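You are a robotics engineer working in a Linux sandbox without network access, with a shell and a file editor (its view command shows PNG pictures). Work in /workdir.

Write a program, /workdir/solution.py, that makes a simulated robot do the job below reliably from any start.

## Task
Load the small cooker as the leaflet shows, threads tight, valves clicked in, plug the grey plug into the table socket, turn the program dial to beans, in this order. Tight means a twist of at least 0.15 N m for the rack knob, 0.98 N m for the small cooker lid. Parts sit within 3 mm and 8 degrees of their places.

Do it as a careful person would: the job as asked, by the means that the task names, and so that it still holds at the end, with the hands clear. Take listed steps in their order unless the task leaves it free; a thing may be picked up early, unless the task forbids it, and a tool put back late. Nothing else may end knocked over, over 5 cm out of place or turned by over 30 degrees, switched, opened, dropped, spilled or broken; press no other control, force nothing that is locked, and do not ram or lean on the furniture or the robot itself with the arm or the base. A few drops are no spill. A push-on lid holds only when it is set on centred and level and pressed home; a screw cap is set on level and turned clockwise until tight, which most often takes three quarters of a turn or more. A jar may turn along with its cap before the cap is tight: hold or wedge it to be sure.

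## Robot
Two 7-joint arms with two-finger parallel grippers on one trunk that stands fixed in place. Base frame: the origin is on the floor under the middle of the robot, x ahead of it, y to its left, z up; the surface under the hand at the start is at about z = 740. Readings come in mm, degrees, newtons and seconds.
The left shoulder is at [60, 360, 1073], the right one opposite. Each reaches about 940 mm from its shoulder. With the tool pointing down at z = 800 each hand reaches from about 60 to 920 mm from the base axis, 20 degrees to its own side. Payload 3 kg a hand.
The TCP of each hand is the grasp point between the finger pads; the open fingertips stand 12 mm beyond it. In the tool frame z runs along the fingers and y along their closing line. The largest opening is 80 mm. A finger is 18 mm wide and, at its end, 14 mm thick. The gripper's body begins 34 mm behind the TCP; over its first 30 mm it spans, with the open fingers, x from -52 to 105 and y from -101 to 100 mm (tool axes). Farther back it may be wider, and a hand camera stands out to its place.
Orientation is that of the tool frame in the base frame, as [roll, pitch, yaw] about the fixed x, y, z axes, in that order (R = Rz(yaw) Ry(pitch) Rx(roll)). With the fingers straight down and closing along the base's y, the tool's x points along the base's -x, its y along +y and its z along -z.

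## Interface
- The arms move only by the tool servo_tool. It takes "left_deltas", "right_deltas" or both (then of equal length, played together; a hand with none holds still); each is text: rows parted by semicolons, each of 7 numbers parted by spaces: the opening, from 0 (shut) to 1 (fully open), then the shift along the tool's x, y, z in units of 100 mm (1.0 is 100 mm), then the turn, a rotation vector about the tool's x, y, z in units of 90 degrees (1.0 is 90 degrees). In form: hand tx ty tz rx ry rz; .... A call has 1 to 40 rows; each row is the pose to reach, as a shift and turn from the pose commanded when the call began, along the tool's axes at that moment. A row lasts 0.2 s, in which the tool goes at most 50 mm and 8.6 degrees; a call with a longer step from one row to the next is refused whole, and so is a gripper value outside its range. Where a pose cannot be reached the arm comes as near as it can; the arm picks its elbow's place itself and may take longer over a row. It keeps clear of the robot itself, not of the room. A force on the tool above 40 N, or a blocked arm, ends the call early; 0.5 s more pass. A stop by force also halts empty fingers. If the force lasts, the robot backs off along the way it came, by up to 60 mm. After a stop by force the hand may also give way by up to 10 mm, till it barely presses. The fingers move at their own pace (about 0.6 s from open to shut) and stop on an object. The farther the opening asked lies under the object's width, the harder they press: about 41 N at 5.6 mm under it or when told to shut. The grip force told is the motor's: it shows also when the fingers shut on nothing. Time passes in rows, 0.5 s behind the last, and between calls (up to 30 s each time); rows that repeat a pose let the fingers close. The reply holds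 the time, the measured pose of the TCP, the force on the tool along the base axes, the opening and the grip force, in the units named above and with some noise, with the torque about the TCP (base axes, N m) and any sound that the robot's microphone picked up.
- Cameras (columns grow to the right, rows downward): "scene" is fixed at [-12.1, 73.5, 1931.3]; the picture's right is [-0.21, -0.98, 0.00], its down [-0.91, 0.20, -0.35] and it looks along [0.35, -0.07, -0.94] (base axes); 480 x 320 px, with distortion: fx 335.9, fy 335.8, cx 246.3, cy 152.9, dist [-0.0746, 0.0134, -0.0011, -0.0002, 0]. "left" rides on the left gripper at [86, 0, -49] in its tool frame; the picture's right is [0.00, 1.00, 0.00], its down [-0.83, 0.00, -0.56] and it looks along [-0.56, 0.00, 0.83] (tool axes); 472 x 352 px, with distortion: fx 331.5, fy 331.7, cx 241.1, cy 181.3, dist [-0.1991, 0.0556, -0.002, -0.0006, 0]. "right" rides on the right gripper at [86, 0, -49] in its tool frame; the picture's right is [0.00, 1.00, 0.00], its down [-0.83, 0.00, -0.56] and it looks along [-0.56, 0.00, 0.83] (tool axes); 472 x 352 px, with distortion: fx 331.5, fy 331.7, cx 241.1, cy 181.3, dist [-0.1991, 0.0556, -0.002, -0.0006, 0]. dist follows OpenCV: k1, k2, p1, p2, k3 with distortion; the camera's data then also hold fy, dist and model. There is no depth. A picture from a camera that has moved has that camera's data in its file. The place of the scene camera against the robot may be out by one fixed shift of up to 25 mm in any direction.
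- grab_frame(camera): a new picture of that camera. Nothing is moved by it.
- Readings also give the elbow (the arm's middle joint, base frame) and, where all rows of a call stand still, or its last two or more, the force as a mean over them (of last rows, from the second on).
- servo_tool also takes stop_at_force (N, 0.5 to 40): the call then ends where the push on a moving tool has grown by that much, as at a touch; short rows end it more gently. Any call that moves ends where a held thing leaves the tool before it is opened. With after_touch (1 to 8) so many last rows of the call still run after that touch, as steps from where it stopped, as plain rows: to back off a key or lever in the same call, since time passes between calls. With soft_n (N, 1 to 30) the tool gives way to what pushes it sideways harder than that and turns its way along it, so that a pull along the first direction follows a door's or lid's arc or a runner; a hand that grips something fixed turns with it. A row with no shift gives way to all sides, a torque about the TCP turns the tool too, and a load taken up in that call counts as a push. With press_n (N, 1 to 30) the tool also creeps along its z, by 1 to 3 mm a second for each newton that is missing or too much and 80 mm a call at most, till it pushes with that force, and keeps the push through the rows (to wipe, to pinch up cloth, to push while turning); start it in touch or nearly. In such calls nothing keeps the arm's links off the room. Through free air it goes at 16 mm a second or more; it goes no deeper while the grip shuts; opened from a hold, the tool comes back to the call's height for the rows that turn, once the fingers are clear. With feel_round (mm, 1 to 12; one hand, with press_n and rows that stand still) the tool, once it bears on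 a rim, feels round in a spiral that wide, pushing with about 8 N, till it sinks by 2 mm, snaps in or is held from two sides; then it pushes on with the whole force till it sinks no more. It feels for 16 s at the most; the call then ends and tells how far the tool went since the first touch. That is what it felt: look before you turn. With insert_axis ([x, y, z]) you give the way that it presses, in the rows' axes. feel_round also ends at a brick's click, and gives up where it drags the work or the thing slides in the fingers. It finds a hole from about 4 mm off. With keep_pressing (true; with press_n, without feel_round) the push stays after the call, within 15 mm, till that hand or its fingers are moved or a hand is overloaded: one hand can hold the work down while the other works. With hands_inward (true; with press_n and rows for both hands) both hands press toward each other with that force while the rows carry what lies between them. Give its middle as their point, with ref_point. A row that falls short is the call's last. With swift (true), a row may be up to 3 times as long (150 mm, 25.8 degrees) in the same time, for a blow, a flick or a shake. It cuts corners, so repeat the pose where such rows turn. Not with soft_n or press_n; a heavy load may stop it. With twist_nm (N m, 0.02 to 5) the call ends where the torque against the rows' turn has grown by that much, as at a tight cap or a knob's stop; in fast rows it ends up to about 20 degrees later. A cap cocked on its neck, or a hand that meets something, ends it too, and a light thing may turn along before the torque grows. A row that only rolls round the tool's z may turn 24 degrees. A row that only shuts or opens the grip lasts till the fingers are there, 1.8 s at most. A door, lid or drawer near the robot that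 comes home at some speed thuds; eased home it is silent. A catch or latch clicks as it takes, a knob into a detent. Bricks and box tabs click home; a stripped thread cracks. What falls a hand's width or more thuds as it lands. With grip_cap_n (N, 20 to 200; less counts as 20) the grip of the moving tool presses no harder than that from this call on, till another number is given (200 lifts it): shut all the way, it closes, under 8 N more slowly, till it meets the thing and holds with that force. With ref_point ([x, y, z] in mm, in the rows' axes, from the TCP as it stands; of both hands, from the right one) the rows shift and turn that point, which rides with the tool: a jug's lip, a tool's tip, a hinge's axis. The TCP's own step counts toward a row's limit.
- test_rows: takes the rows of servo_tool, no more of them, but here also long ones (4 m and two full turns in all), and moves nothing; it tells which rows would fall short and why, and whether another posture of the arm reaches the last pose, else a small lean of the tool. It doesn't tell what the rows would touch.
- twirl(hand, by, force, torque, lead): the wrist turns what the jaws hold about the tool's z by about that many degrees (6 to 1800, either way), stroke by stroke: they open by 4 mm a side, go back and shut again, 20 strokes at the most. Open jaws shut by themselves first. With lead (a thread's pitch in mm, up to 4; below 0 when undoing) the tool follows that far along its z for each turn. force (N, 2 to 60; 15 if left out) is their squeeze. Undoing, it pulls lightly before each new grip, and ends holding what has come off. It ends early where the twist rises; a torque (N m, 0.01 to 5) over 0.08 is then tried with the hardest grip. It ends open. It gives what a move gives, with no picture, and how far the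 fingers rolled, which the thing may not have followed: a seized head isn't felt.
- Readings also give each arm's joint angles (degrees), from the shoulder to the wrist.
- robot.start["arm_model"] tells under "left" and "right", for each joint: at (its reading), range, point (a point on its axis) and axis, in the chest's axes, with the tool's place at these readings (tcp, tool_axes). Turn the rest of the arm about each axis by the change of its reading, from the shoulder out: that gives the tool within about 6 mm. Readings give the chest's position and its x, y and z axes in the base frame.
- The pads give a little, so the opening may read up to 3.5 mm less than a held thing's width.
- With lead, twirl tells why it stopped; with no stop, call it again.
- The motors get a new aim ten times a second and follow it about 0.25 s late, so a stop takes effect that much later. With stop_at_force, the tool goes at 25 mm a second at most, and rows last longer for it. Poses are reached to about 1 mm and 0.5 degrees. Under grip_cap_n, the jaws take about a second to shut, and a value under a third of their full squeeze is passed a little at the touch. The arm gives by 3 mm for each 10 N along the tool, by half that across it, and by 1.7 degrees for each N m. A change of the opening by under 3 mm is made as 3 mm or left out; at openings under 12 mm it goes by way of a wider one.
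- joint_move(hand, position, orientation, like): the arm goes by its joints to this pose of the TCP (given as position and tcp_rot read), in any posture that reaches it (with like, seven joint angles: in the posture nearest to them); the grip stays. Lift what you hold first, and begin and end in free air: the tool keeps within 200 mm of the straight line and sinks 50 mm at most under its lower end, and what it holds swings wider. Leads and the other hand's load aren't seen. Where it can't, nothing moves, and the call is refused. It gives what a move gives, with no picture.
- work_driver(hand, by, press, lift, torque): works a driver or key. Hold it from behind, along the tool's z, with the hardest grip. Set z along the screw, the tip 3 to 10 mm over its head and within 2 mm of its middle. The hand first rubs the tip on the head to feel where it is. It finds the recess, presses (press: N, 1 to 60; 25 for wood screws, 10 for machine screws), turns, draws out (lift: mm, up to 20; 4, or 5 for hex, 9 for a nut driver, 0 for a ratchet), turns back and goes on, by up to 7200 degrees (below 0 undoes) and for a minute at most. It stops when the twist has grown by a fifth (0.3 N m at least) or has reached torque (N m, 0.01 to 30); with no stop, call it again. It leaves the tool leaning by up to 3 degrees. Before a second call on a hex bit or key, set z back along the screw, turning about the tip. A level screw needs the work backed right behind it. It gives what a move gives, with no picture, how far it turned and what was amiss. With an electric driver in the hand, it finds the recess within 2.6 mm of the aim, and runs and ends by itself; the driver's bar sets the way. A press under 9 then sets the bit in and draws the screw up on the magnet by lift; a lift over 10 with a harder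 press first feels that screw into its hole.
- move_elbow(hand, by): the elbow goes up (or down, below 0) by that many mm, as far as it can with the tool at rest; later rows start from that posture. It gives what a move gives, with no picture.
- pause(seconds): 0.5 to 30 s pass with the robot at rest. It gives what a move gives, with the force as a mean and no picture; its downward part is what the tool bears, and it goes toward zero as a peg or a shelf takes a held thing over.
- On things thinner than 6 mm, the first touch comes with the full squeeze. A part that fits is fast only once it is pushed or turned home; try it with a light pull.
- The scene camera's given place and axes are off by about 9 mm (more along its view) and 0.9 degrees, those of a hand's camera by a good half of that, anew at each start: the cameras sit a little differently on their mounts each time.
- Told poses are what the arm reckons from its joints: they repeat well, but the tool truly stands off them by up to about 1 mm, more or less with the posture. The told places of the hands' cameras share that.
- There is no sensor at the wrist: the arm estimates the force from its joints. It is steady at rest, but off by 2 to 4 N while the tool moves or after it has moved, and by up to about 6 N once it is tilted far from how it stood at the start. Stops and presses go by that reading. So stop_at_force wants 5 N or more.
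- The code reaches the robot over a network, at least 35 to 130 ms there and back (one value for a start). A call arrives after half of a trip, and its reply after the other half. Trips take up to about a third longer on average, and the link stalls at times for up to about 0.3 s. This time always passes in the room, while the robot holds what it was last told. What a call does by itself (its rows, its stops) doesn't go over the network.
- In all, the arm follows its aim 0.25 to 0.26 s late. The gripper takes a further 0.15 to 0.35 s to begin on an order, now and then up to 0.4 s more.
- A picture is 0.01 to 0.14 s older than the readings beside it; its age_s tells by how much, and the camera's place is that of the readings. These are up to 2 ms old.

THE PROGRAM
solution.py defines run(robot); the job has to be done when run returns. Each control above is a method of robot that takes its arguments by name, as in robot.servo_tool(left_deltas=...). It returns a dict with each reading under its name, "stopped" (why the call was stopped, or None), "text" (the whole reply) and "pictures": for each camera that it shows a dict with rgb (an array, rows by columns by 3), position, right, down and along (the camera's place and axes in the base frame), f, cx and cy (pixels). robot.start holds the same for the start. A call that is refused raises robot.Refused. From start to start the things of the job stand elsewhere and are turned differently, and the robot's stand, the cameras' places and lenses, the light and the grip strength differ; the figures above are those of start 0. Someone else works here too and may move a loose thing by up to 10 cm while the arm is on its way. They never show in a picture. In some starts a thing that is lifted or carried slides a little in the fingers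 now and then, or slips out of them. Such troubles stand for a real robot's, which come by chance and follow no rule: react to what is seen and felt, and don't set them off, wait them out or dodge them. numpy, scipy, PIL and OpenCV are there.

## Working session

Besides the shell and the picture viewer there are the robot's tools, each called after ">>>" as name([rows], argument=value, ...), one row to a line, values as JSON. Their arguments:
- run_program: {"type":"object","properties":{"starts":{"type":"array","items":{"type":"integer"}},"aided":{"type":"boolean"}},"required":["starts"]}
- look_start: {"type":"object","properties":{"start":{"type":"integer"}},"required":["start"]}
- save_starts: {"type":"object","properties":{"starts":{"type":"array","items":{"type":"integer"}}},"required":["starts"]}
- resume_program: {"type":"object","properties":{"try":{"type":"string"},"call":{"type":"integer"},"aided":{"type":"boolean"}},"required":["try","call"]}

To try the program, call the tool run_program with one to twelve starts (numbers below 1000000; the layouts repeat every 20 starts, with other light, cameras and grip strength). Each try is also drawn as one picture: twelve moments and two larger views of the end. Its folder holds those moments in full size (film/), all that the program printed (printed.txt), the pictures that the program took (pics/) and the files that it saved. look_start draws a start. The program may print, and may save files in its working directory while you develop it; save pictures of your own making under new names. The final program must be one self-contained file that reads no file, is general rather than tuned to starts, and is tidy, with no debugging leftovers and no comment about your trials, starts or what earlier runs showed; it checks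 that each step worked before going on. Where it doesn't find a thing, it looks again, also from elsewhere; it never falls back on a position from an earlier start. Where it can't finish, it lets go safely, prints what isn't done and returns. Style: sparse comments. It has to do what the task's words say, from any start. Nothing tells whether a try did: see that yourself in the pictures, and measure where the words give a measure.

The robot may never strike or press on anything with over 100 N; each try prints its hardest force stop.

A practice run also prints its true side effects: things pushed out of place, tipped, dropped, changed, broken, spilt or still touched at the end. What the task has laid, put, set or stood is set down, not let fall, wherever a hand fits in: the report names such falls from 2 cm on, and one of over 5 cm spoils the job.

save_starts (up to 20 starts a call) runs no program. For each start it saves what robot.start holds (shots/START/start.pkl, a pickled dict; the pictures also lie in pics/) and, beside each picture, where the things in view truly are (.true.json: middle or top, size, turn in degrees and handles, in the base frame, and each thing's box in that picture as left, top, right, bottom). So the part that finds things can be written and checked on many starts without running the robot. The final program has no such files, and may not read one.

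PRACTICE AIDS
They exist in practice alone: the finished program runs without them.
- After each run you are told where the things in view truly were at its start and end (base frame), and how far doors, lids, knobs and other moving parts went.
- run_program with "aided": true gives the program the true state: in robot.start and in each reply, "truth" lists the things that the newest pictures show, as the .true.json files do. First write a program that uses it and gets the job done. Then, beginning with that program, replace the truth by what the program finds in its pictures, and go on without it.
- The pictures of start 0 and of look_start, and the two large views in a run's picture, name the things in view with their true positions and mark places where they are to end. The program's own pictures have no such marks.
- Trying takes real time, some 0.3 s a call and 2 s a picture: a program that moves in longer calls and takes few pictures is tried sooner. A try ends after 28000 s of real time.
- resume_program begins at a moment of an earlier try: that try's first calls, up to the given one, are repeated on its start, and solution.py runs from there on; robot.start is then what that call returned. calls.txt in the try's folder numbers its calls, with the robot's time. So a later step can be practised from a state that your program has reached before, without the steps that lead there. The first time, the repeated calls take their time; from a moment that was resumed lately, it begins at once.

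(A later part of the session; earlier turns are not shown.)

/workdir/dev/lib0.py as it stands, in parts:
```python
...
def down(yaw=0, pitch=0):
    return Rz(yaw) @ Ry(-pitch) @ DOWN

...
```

View /workdir/pics/a.png

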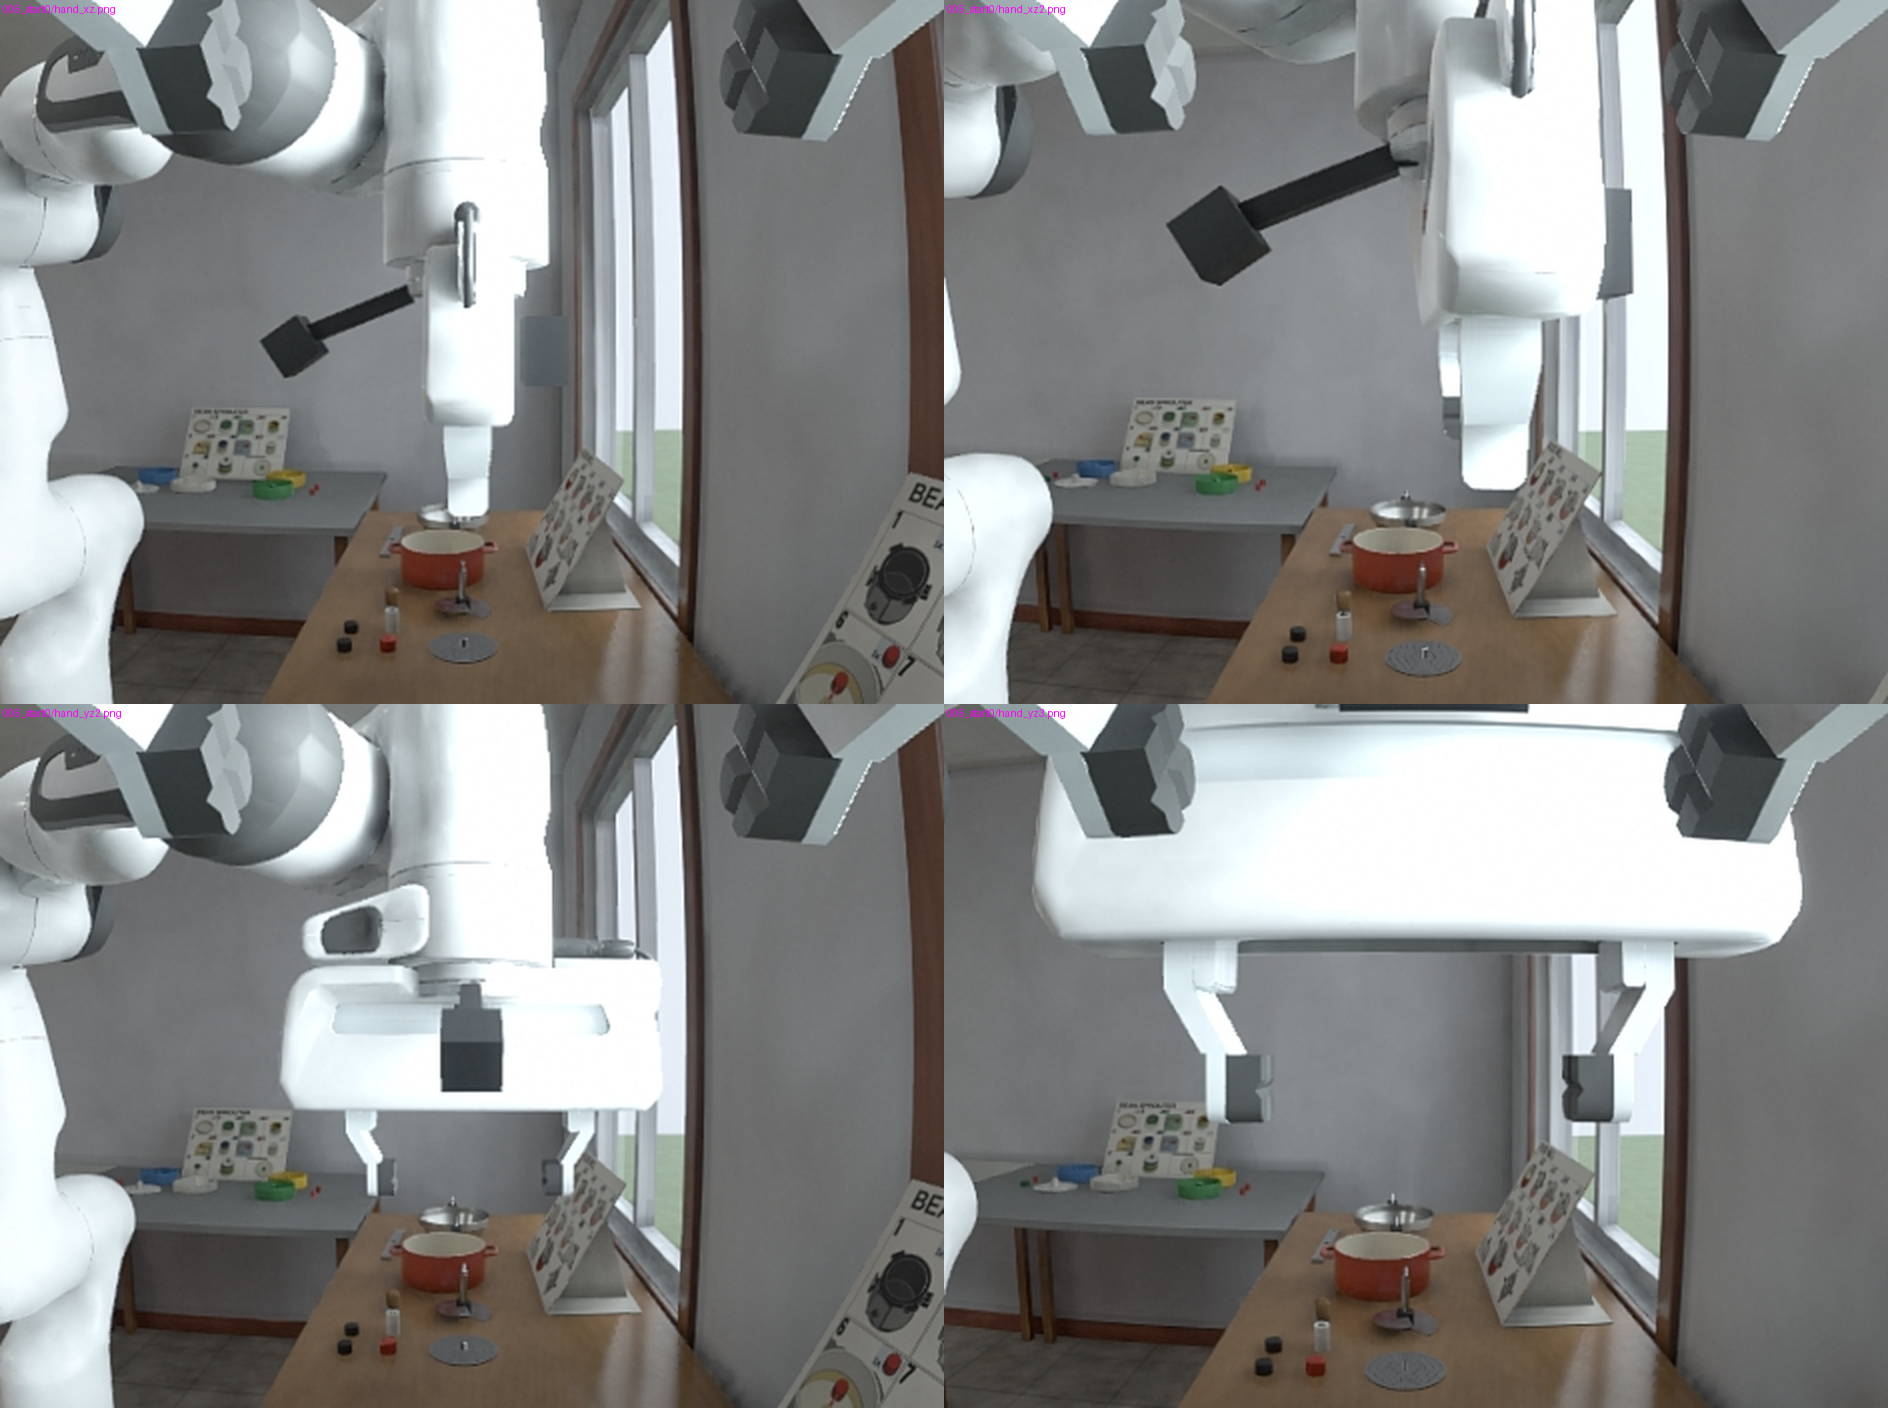

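View /workdir/pics/b.png

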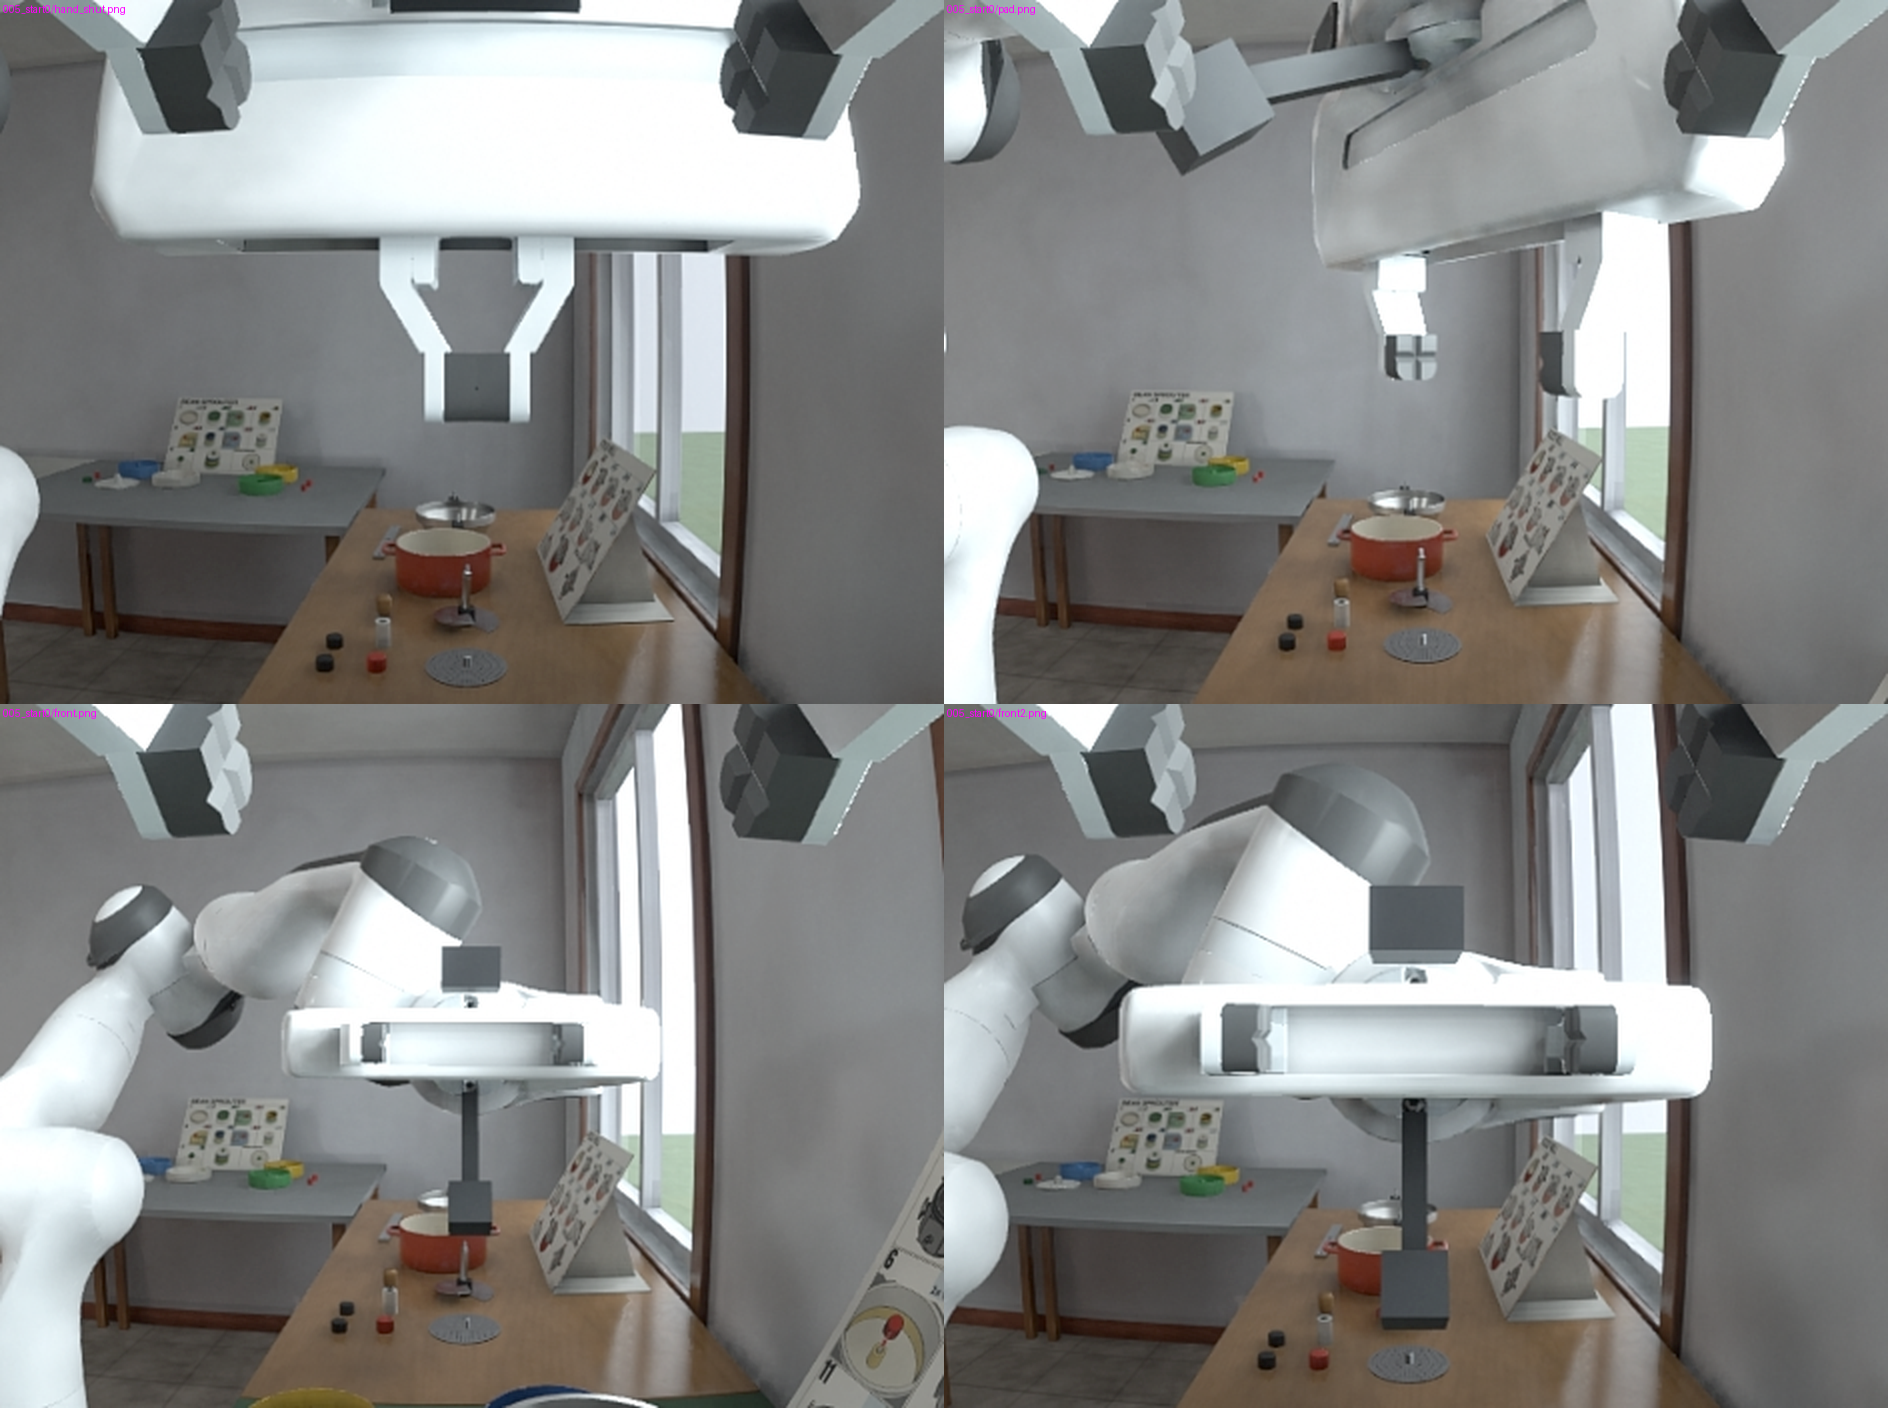

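```bash
cd /workdir
cat > dev/vis0.py <<'EOF'
import numpy as np, cv2, pickle, glob
from scipy.spatial.transform import Rotation as Rot
from scipy.optimize import least_squares
class View:
    def __init__(s, pic, corr=None):
        s.rgb = pic['rgb']; s.p0 = np.array(pic['position'], float)
        s.R0 = Rot.from_matrix(np.array([pic['right'], pic['down'], pic['along']], float).T).as_matrix()
        s.K = np.array([[pic['f'], 0, pic['cx']], [0, pic.get('fy', pic['f']), pic['cy']], [0, 0, 1.]])
        s.dist = np.array(pic['dist'], float); s.set(np.zeros(6) if corr is None else corr)
    def set(s, c):
        s.p = s.p0 + s.R0 @ c[:3]; s.R = s.R0 @ Rot.from_rotvec(c[3:6], degrees=True).as_matrix()
    def proj(s, P):
        c = (np.asarray(P, float) - s.p) @ s.R
        x, y = c[..., 0] / c[..., 2], c[..., 1] / c[..., 2]
        k1, k2, p1, p2, k3 = s.dist; r = x * x + y * y; f = 1 + r * (k1 + r * (k2 + r * k3))
        return np.stack([s.K[0, 0] * (x * f + 2 * p1 * x * y + p2 * (r + 2 * x * x)) + s.K[0, 2], s.K[1, 1] * (y * f + p1 * (r + 2 * y * y) + 2 * p2 * x * y) + s.K[1, 2]], -1)
    def norm(s, uv):
        uv = np.asarray(uv, float)
        n = cv2.undistortPointsIter(uv.reshape(-1, 1, 2), s.K, s.dist, None, None, (3, 30, 1e-8)).reshape(uv.shape)
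        return np.concatenate([n, np.ones(uv.shape[:-1] + (1,))], -1)
    def ray(s, uv):
        d = s.norm(uv) @ s.R.T
        return d / np.linalg.norm(d, axis=-1, keepdims=True)
    def at_z(s, uv, z):
        d = s.ray(uv); return s.p + d * ((z - s.p[2]) / d[..., 2])[..., None]
def load(f, corr=None):
    return View(pickle.load(open(f, 'rb'))['pic'], corr)
def tri(vs, uvs):
    A = np.zeros((3, 3)); b = np.zeros(3)
    for v, uv in zip(vs, uvs):
        d = v.ray(uv); M = np.eye(3) - np.outer(d, d); A += M; b += M @ v.p
    P = np.linalg.solve(A, b)
    return P, [np.linalg.norm(v.proj(P) - uv) for v, uv in zip(vs, uvs)]
EOF
cat > dev/t2.py <<'EOF'
exec(open('dev/vis0.py').read())
np.set_printoptions(precision=2,suppress=True,linewidth=150)
import itertools
sets={'left':['runs/004_start0/'+n+'.pkl' for n in 'pot_top bean_top bean_side rice_a rack_top rack_side small_top small_a small_b cooker_top cooker_a dial_a'.split()],
'right':glob.glob('runs/003_start0/leaf*.pkl')+['runs/004_start0/'+n+'.pkl' for n in 'lid_top lid_side spoon_top spoon_side plug_top plug_side cooker_b'.split()]+['runs/005_start0/'+n+'.pkl' for n in 'hand_xz hand_yz3 pad front'.split()]}
sift=cv2.SIFT_create(contrastThreshold=0.02)
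for h,fs in sets.items():
    V=[load(f) for f in fs]; F=[]
    for v in V:
        g=cv2.cvtColor(v.rgb,cv2.COLOR_RGB2GRAY); m=np.full(g.shape,255,np.uint8); m[275:]=0
        k,d=sift.detectAndCompute(g,m); F.append((v.norm(np.array([a.pt for a in k])-0.25),d))
    M=[]
    for i,j in itertools.combinations(range(len(V)),2):
        mm=[a for a,b in cv2.BFMatcher().knnMatch(F[i][1],F[j][1],k=2) if a.distance<.7*b.distance]
        if len(mm)>=3 and np.linalg.norm(V[i].p-V[j].p)>40: M.append((i,j,F[i][0][[a.queryIdx for a in mm]],F[j][0][[a.trainIdx for a in mm]]))
    def res(c):
        for v in V: v.set(c)
        o=[]
        for i,j,a,b in M:
            a=a@V[i].R.T; b=b@V[j].R.T; t=V[j].p-V[i].p
            n1=np.cross(t,a); n2=np.cross(t,b)
            o.append(331*np.sum(n1*b,1)/np.sqrt((n1**2).sum(1)+(n2**2).sum(1)))
        return np.concatenate(o)
    c=np.zeros(6)
    for sc in [5,2,.7]:
        r=least_squares(res,c,loss='cauchy',f_scale=sc); c=r.x
    e=res(c); print(h,c,len(e),(abs(e)<1.5).sum(),np.median(abs(e)), np.sqrt(np.diag(np.linalg.inv(r.jac.T@r.jac))))
    k=0
    for i,j,a,b in M:
        ee=e[k:k+len(a)];k+=len(a)
        if len(a)>12: print('  ',fs[i][-14:],fs[j][-14:],len(a),'%.2f %.2f'%(np.median(ee),np.median(abs(ee-np.median(ee)))))
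EOF
python3 dev/t2.py
```

```text
left [ -3.93  14.43 -17.35   4.16  -1.13   2.44] 552 41 48.02088981409085 [0.28 0.73 0.87 0.1  0.1  0.16]
   t0/pot_top.pkl /bean_side.pkl 21 -165.34 49.24
   t0/pot_top.pkl 0/rack_top.pkl 13 12.23 15.39
   t0/pot_top.pkl /rack_side.pkl 13 24.91 38.56
   t0/pot_top.pkl cooker_top.pkl 16 18.41 49.53
   t0/pot_top.pkl 0/cooker_a.pkl 17 130.46 36.14
   0/bean_top.pkl /rack_side.pkl 14 98.27 64.92
   0/bean_top.pkl t0/small_b.pkl 17 101.99 45.81
   0/bean_top.pkl 0/cooker_a.pkl 14 109.17 56.05
   rt0/rice_a.pkl /rack_side.pkl 13 -0.81 18.86
   0/rack_top.pkl /rack_side.pkl 14 3.20 19.16
   0/rack_top.pkl t0/small_a.pkl 15 73.10 65.22
   0/rack_top.pkl t0/small_b.pkl 13 9.92 16.02
   0/rack_top.pkl cooker_top.pkl 21 43.30 14.42
   /small_top.pkl t0/small_a.pkl 17 0.12 0.91
   /small_top.pkl t0/small_b.pkl 20 0.95 4.17
   /small_top.pkl 0/cooker_a.pkl 15 -35.79 58.77
   cooker_top.pkl 0/cooker_a.pkl 13 -0.52 10.58
   cooker_top.pkl rt0/dial_a.pkl 14 -47.91 26.09
right [ 5.21 -2.76 -3.84 -0.12  0.11 -0.16] 4519 1717 26.828564241872755 [0.67 0.67 0.65 0.03 0.03 0.02]
   0/leaf_1_0.pkl eaf_1_-130.pkl 91 0.60 0.95
   0/leaf_1_0.pkl eaf_0_-130.pkl 63 -41.48 42.15
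   0/leaf_1_0.pkl leaf_1_130.pkl 111 -1.86 75.04
   0/leaf_1_0.pkl 0/leaf_2_0.pkl 79 -0.64 72.76
   0/leaf_1_0.pkl leaf_2_130.pkl 84 33.14 61.85
   0/leaf_1_0.pkl 0/leaf_all.pkl 50 0.12 0.35
   0/leaf_1_0.pkl eaf_2_-130.pkl 25 0.35 38.03
   0/leaf_1_0.pkl 0/leaf_0_0.pkl 58 -7.80 86.50
   0/leaf_1_0.pkl leaf_0_130.pkl 71 -88.37 87.64
   0/leaf_1_0.pkl 0/plug_top.pkl 13 -205.87 10.40
   eaf_1_-130.pkl eaf_0_-130.pkl 34 -87.68 62.41
   eaf_1_-130.pkl leaf_1_130.pkl 64 -0.79 63.47
   eaf_1_-130.pkl 0/leaf_2_0.pkl 52 -36.08 36.12
   eaf_1_-130.pkl leaf_2_130.pkl 41 49.79 42.17
   eaf_1_-130.pkl 0/leaf_all.pkl 48 -0.11 0.37
   eaf_1_-130.pkl eaf_2_-130.pkl 29 0.69 0.44
   eaf_1_-130.pkl 0/leaf_0_0.pkl 36 -0.56 115.26
   eaf_1_-130.pkl leaf_0_130.pkl 37 56.43 66.08
   eaf_0_-130.pkl leaf_1_130.pkl 102 -0.90 1.40
   eaf_0_-130.pkl 0/leaf_2_0.pkl 35 -115.77 103.66
   eaf_0_-130.pkl leaf_2_130.pkl 43 -3.86 34.77
   eaf_0_-130.pkl 0/leaf_all.pkl 33 -0.39 12.35
   eaf_0_-130.pkl eaf_2_-130.pkl 17 94.21 12.47
   eaf_0_-130.pkl 0/leaf_0_0.pkl 152 -0.42 0.60
   eaf_0_-130.pkl leaf_0_130.pkl 136 -0.09 0.38
   eaf_0_-130.pkl 0/plug_top.pkl 13 -141.17 16.78
   leaf_1_130.pkl 0/leaf_2_0.pkl 59 -132.02 81.38
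   leaf_1_130.pkl leaf_2_130.pkl 49 12.46 74.84
   leaf_1_130.pkl 0/leaf_all.pkl 62 0.07 0.37
   leaf_1_130.pkl eaf_2_-130.pkl 23 -8.63 82.05
   leaf_1_130.pkl 0/leaf_0_0.pkl 157 0.04 0.35
   leaf_1_130.pkl leaf_0_130.pkl 161 -0.22 0.28
   leaf_1_130.pkl 0/plug_top.pkl 15 -168.61 19.24
   leaf_1_130.pkl 0/cooker_b.pkl 17 -102.49 87.86
   leaf_1_130.pkl t0/hand_xz.pkl 15 -99.10 31.77
   leaf_1_130.pkl start0/pad.pkl 15 -154.27 18.49
   0/leaf_2_0.pkl leaf_2_130.pkl 51 0.89 0.51
   0/leaf_2_0.pkl 0/leaf_all.pkl 47 -0.15 0.44
   0/leaf_2_0.pkl eaf_2_-130.pkl 71 0.21 0.13
   0/leaf_2_0.pkl leaf_0_130.pkl 21 -70.54 101.27
   0/leaf_2_0.pkl start0/pad.pkl 13 40.70 36.53
   leaf_2_130.pkl 0/leaf_all.pkl 33 0.30 0.40
   leaf_2_130.pkl 0/leaf_0_0.pkl 25 -42.06 67.91
   leaf_2_130.pkl leaf_0_130.pkl 28 -46.49 19.83
   0/leaf_all.pkl eaf_2_-130.pkl 59 0.04 0.32
   0/leaf_all.pkl 0/leaf_0_0.pkl 76 0.07 48.39
   0/leaf_all.pkl leaf_0_130.pkl 85 -0.10 61.22
   0/leaf_all.pkl spoon_side.pkl 14 25.26 12.16
   0/leaf_all.pkl 0/cooker_b.pkl 33 -30.27 33.37
   0/leaf_all.pkl t0/hand_xz.pkl 33 -0.22 6.15
   0/leaf_all.pkl 0/hand_yz3.pkl 13 -126.45 78.88
   0/leaf_all.pkl start0/pad.pkl 16 -77.85 4.72
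   0/leaf_all.pkl art0/front.pkl 24 -66.35 46.99
   eaf_2_-130.pkl leaf_0_130.pkl 21 -66.25 66.90
   eaf_2_-130.pkl 0/cooker_b.pkl 18 0.08 24.59
   0/leaf_0_0.pkl 0/lid_side.pkl 14 -152.92 59.80
   0/leaf_0_0.pkl 0/plug_top.pkl 23 -160.28 33.18
   0/leaf_0_0.pkl t0/hand_xz.pkl 19 -104.47 38.52
   0/leaf_0_0.pkl start0/pad.pkl 20 -149.18 21.47
   0/leaf_0_0.pkl art0/front.pkl 18 -178.39 17.93
   leaf_0_130.pkl 0/plug_top.pkl 25 -147.88 16.64
   0/cooker_b.pkl 0/hand_yz3.pkl 24 162.38 45.78
   0/cooker_b.pkl art0/front.pkl 15 179.23 19.71
   t0/hand_xz.pkl 0/hand_yz3.pkl 118 -0.04 0.13
   t0/hand_xz.pkl start0/pad.pkl 114 -0.06 0.11
   t0/hand_xz.pkl art0/front.pkl 118 -0.12 0.10
   0/hand_yz3.pkl start0/pad.pkl 144 0.04 0.07
   0/hand_yz3.pkl art0/front.pkl 110 0.03 0.15
   start0/pad.pkl art0/front.pkl 124 -0.05 0.14
```

```bash
cd /workdir; cat > dev/fit0.py <<'EOF'
exec(open('/workdir/dev/vis0.py').read())
np.set_printoptions(precision=2,suppress=True,linewidth=160)
def circle(c, r, n=60, a0=0, a1=360):
    a = np.radians(np.linspace(a0, a1, n, endpoint=False))
    return np.array(c, float) + r * np.stack([np.cos(a), np.sin(a), 0 * a], 1), np.stack([-np.sin(a), np.cos(a), 0 * a], 1)
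def seg(a, b, n=10):
    a = np.array(a, float); b = np.array(b, float); t = (np.arange(n) + .5)[:, None] / n
    return a + t * (b - a), np.tile((b - a) / np.linalg.norm(b - a), (n, 1))
def cat(*L): return np.vstack([l[0] for l in L]), np.vstack([l[1] for l in L])
def sample(img, uv):
    return cv2.remap(img, uv[..., 0].astype(np.float32), uv[..., 1].astype(np.float32), cv2.INTER_CUBIC, borderMode=cv2.BORDER_REPLICATE)
def search(v, P, T, reach):
    if not hasattr(v, 'img'): v.img = cv2.GaussianBlur(np.sqrt(v.rgb.astype(np.float32) / 255) * 255, (0, 0), .6)
    uv = v.proj(P); t = v.proj(P + T * .1) - uv; t /= np.linalg.norm(t, axis=1)[:, None] + 1e-9; n = t[:, ::-1] * [1, -1]
    s = np.arange(-reach - 1, reach + 1.01, .5)
    prof = sum(sample(v.img, uv[:, None] + s[None, :, None] * n[:, None] + k * t[:, None]) for k in (-1, 0, 1)) / 3
    g = np.linalg.norm(prof[:, 2:] - prof[:, :-2], axis=2); s = s[1:-1]
    pk = (g[:, 1:-1] >= g[:, 2:]) & (g[:, 1:-1] > g[:, :-2])
    sc = np.where(pk, np.sqrt(g[:, 1:-1]) * np.exp(-.5 * (s[1:-1] / reach) ** 2), 0)
    k = sc.argmax(1) + 1; i = np.arange(len(P)); a, b, c = g[i, k - 1], g[i, k], g[i, k + 1]
    d = s[k] + .25 * (a - c) / np.minimum(a - 2 * b + c, -1e-6)
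    ok = (sc.max(1) > 0) & (b > 3) & (uv[:, 0] > 4) & (uv[:, 0] < 467) & (uv[:, 1] > 4) & (uv[:, 1] < 347) & (((P - v.p) @ v.R[:, 2]) > 30)
    ok &= ~((uv[:, 1] > 275) & (abs(abs(uv[:, 0] - 241) - 155) < 75))
    return uv + d[:, None] * n, n, ok * np.minimum(1, b / 10)
def fit(par, free, obs, reaches=(8, 5, 3, 2, 1.5)):
    """par: dict name->array; obs: list of (view, calib name, fn(par, view)->(P,T))"""
    par = {k: np.atleast_1d(np.array(v, float)) for k, v in par.items()}
    def put(x):
        i = 0
        for k in free: par[k] = x[i:i + len(par[k])]; i += len(par[k])
        for v, c, f in obs: v.set(par[c])
    x = np.concatenate([par[k] for k in free]); x0 = x.copy()
    for reach in reaches:
        put(x); S = [search(v, *f(par, v), reach) for v, c, f in obs]
        def res(x):
            put(x)
            return np.concatenate([w * np.sum((v.proj(f(par, v)[0]) - t) * n, 1) for (v, c, f), (t, n, w) in zip(obs, S)] + [(x - x0) * .01])
        r = least_squares(res, x, loss='cauchy', f_scale=max(.3, reach / 4), max_nfev=12); x = r.x
    e = res(x); w = np.concatenate([s[2] for s in S]); e = e[:len(w)][w > 0]
    sd = np.sqrt(np.diag(np.linalg.inv(r.jac.T @ r.jac))) * .4; i = 0
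    print('n', len(e), 'med', np.median(abs(e)))
    for k in free: print('  ', k, par[k], '+-', sd[i:i + len(par[k])]); i += len(par[k])
    return par
def draw(par, obs, out, sc=2, cols=3, crop=None, gam=.7):
    ims = {}
    for v, c, f in obs:
        v.set(par[c])
        if id(v) not in ims: ims[id(v)] = [cv2.resize((255*(v.rgb[..., ::-1]/255.)**gam).astype(np.uint8), None, fx=sc, fy=sc, interpolation=cv2.INTER_CUBIC), []]
        for u in v.proj(f(par, v)[0]):
            if abs(u).max() < 2000: cv2.circle(ims[id(v)][0], tuple(np.round((u + .5) * sc - .5).astype(int).tolist()), 1, (255, 0, 255), -1); ims[id(v)][1].append((u + .5) * sc)
    L = []
    for im, us in ims.values():
        if crop:
            us = np.array(us); c = (us.min(0) + us.max(0)) / 2; im = cv2.getRectSubPix(im, crop, tuple(np.round(c).tolist()))
        L.append(im[::-1, ::-1])
    while len(L) % cols: L.append(L[0] * 0)
    cv2.imwrite(out, np.vstack([np.hstack(L[i:i + cols]) for i in range(0, len(L), cols)]))
def Rz(a): return Rot.from_euler('z', a, degrees=True).as_matrix()
def rect(c, yaw, a, b, n=8):
    R = Rz(yaw); q = [np.array(c) + R @ [sx * a / 2, sy * b / 2, 0] for sx, sy in [(1, 1), (-1, 1), (-1, -1), (1, -1)]]
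    return cat(*[seg(q[i], q[(i + 1) % 4], n) for i in range(4)])
def sides(v, a, b, r, n=6):
    a = np.array(a, float); b = np.array(b, float); ax = (b - a) / np.linalg.norm(b - a)
    e = v.p - a; e -= ax * (e @ ax); D = np.linalg.norm(e); e /= D; s = np.cross(ax, e); k = min(r / D, 1)
    return cat(*[seg(a + o, b + o, n) for o in [r * (k * e + g * np.sqrt(1 - k * k) * s) for g in (1, -1)]])
def near(v, c, r, n=20, half=70):
    a = np.degrees(np.arctan2(v.p[1] - c[1], v.p[0] - c[0])); return circle(c, r, n, a - half, a + half)
EOF
cat > dev/t3.py <<'EOF'
exec(open('dev/fit0.py').read())
V={n:load('runs/004_start0/'+n+'.pkl') for n in 'pot_top bean_top bean_side rice_a rack_top rack_side small_top small_a small_b cooker_top cooker_a dial_a'.split()}
par=dict(L=np.zeros(6),pot=[577,296,880,100],bean=[578,517,782,12],rice=[304,503,782,12],rack=[324,284,756,70],ck=[488,24,925,117],blk=[270,-9,756,36])
obs=[]
def add(names,f):
    for n in names.split(): obs.append((V[n],'L',f))
add('pot_top cooker_top',lambda p,v:circle(p['pot'][:3],p['pot'][3]))
add('bean_top bean_side pot_top',lambda p,v:circle(p['bean'][:3],p['bean'][3],30))
add('rice_a rack_top',lambda p,v:circle(p['rice'][:3],p['rice'][3],30))
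add('rack_top rack_side cooker_top small_top',lambda p,v:circle(p['rack'][:3],p['rack'][3]))
add('cooker_top cooker_a',lambda p,v:circle(p['ck'][:3],p['ck'][3]))
add('small_top small_a small_b cooker_top cooker_a rack_side',lambda p,v:rect(p['blk'][:3],0,p['blk'][3],p['blk'][3]))
par=fit(par,['L'],obs,(14,10,8,5))
par=fit(par,list(par),obs,(6,4,3,2,1.5))
draw(par,obs,'pics/a.png',1.4,4)
EOF
python3 dev/t3.py
```

```text
n 708 med 0.4845363411770477
   L [-3.66 -4.33  0.66 -0.23 -0.   -0.08] +- [0.1  0.09 0.07 0.02 0.02 0.01]
n 701 med 0.1441820781039457
   L [-4.06 -5.08  1.84 -0.28  0.15 -0.07] +- [0.19 0.16 0.3  0.03 0.02 0.02]
   pot [576.37 297.4  878.4   99.95] +- [0.13 0.17 0.44 0.12]
   bean [578.14 517.23 781.82  13.04] +- [0.11 0.17 0.15 0.05]
   rice [304.69 493.76 801.33  11.49] +- [0.16 0.83 1.67 0.11]
   rack [323.88 284.21 755.6   70.06] +- [0.13 0.13 0.22 0.04]
   ck [489.47  27.15 924.89 113.41] +- [0.13 0.18 0.33 0.13]
   blk [270.08  -8.55 754.95  36.06] +- [0.15 0.16 0.34 0.09]
```

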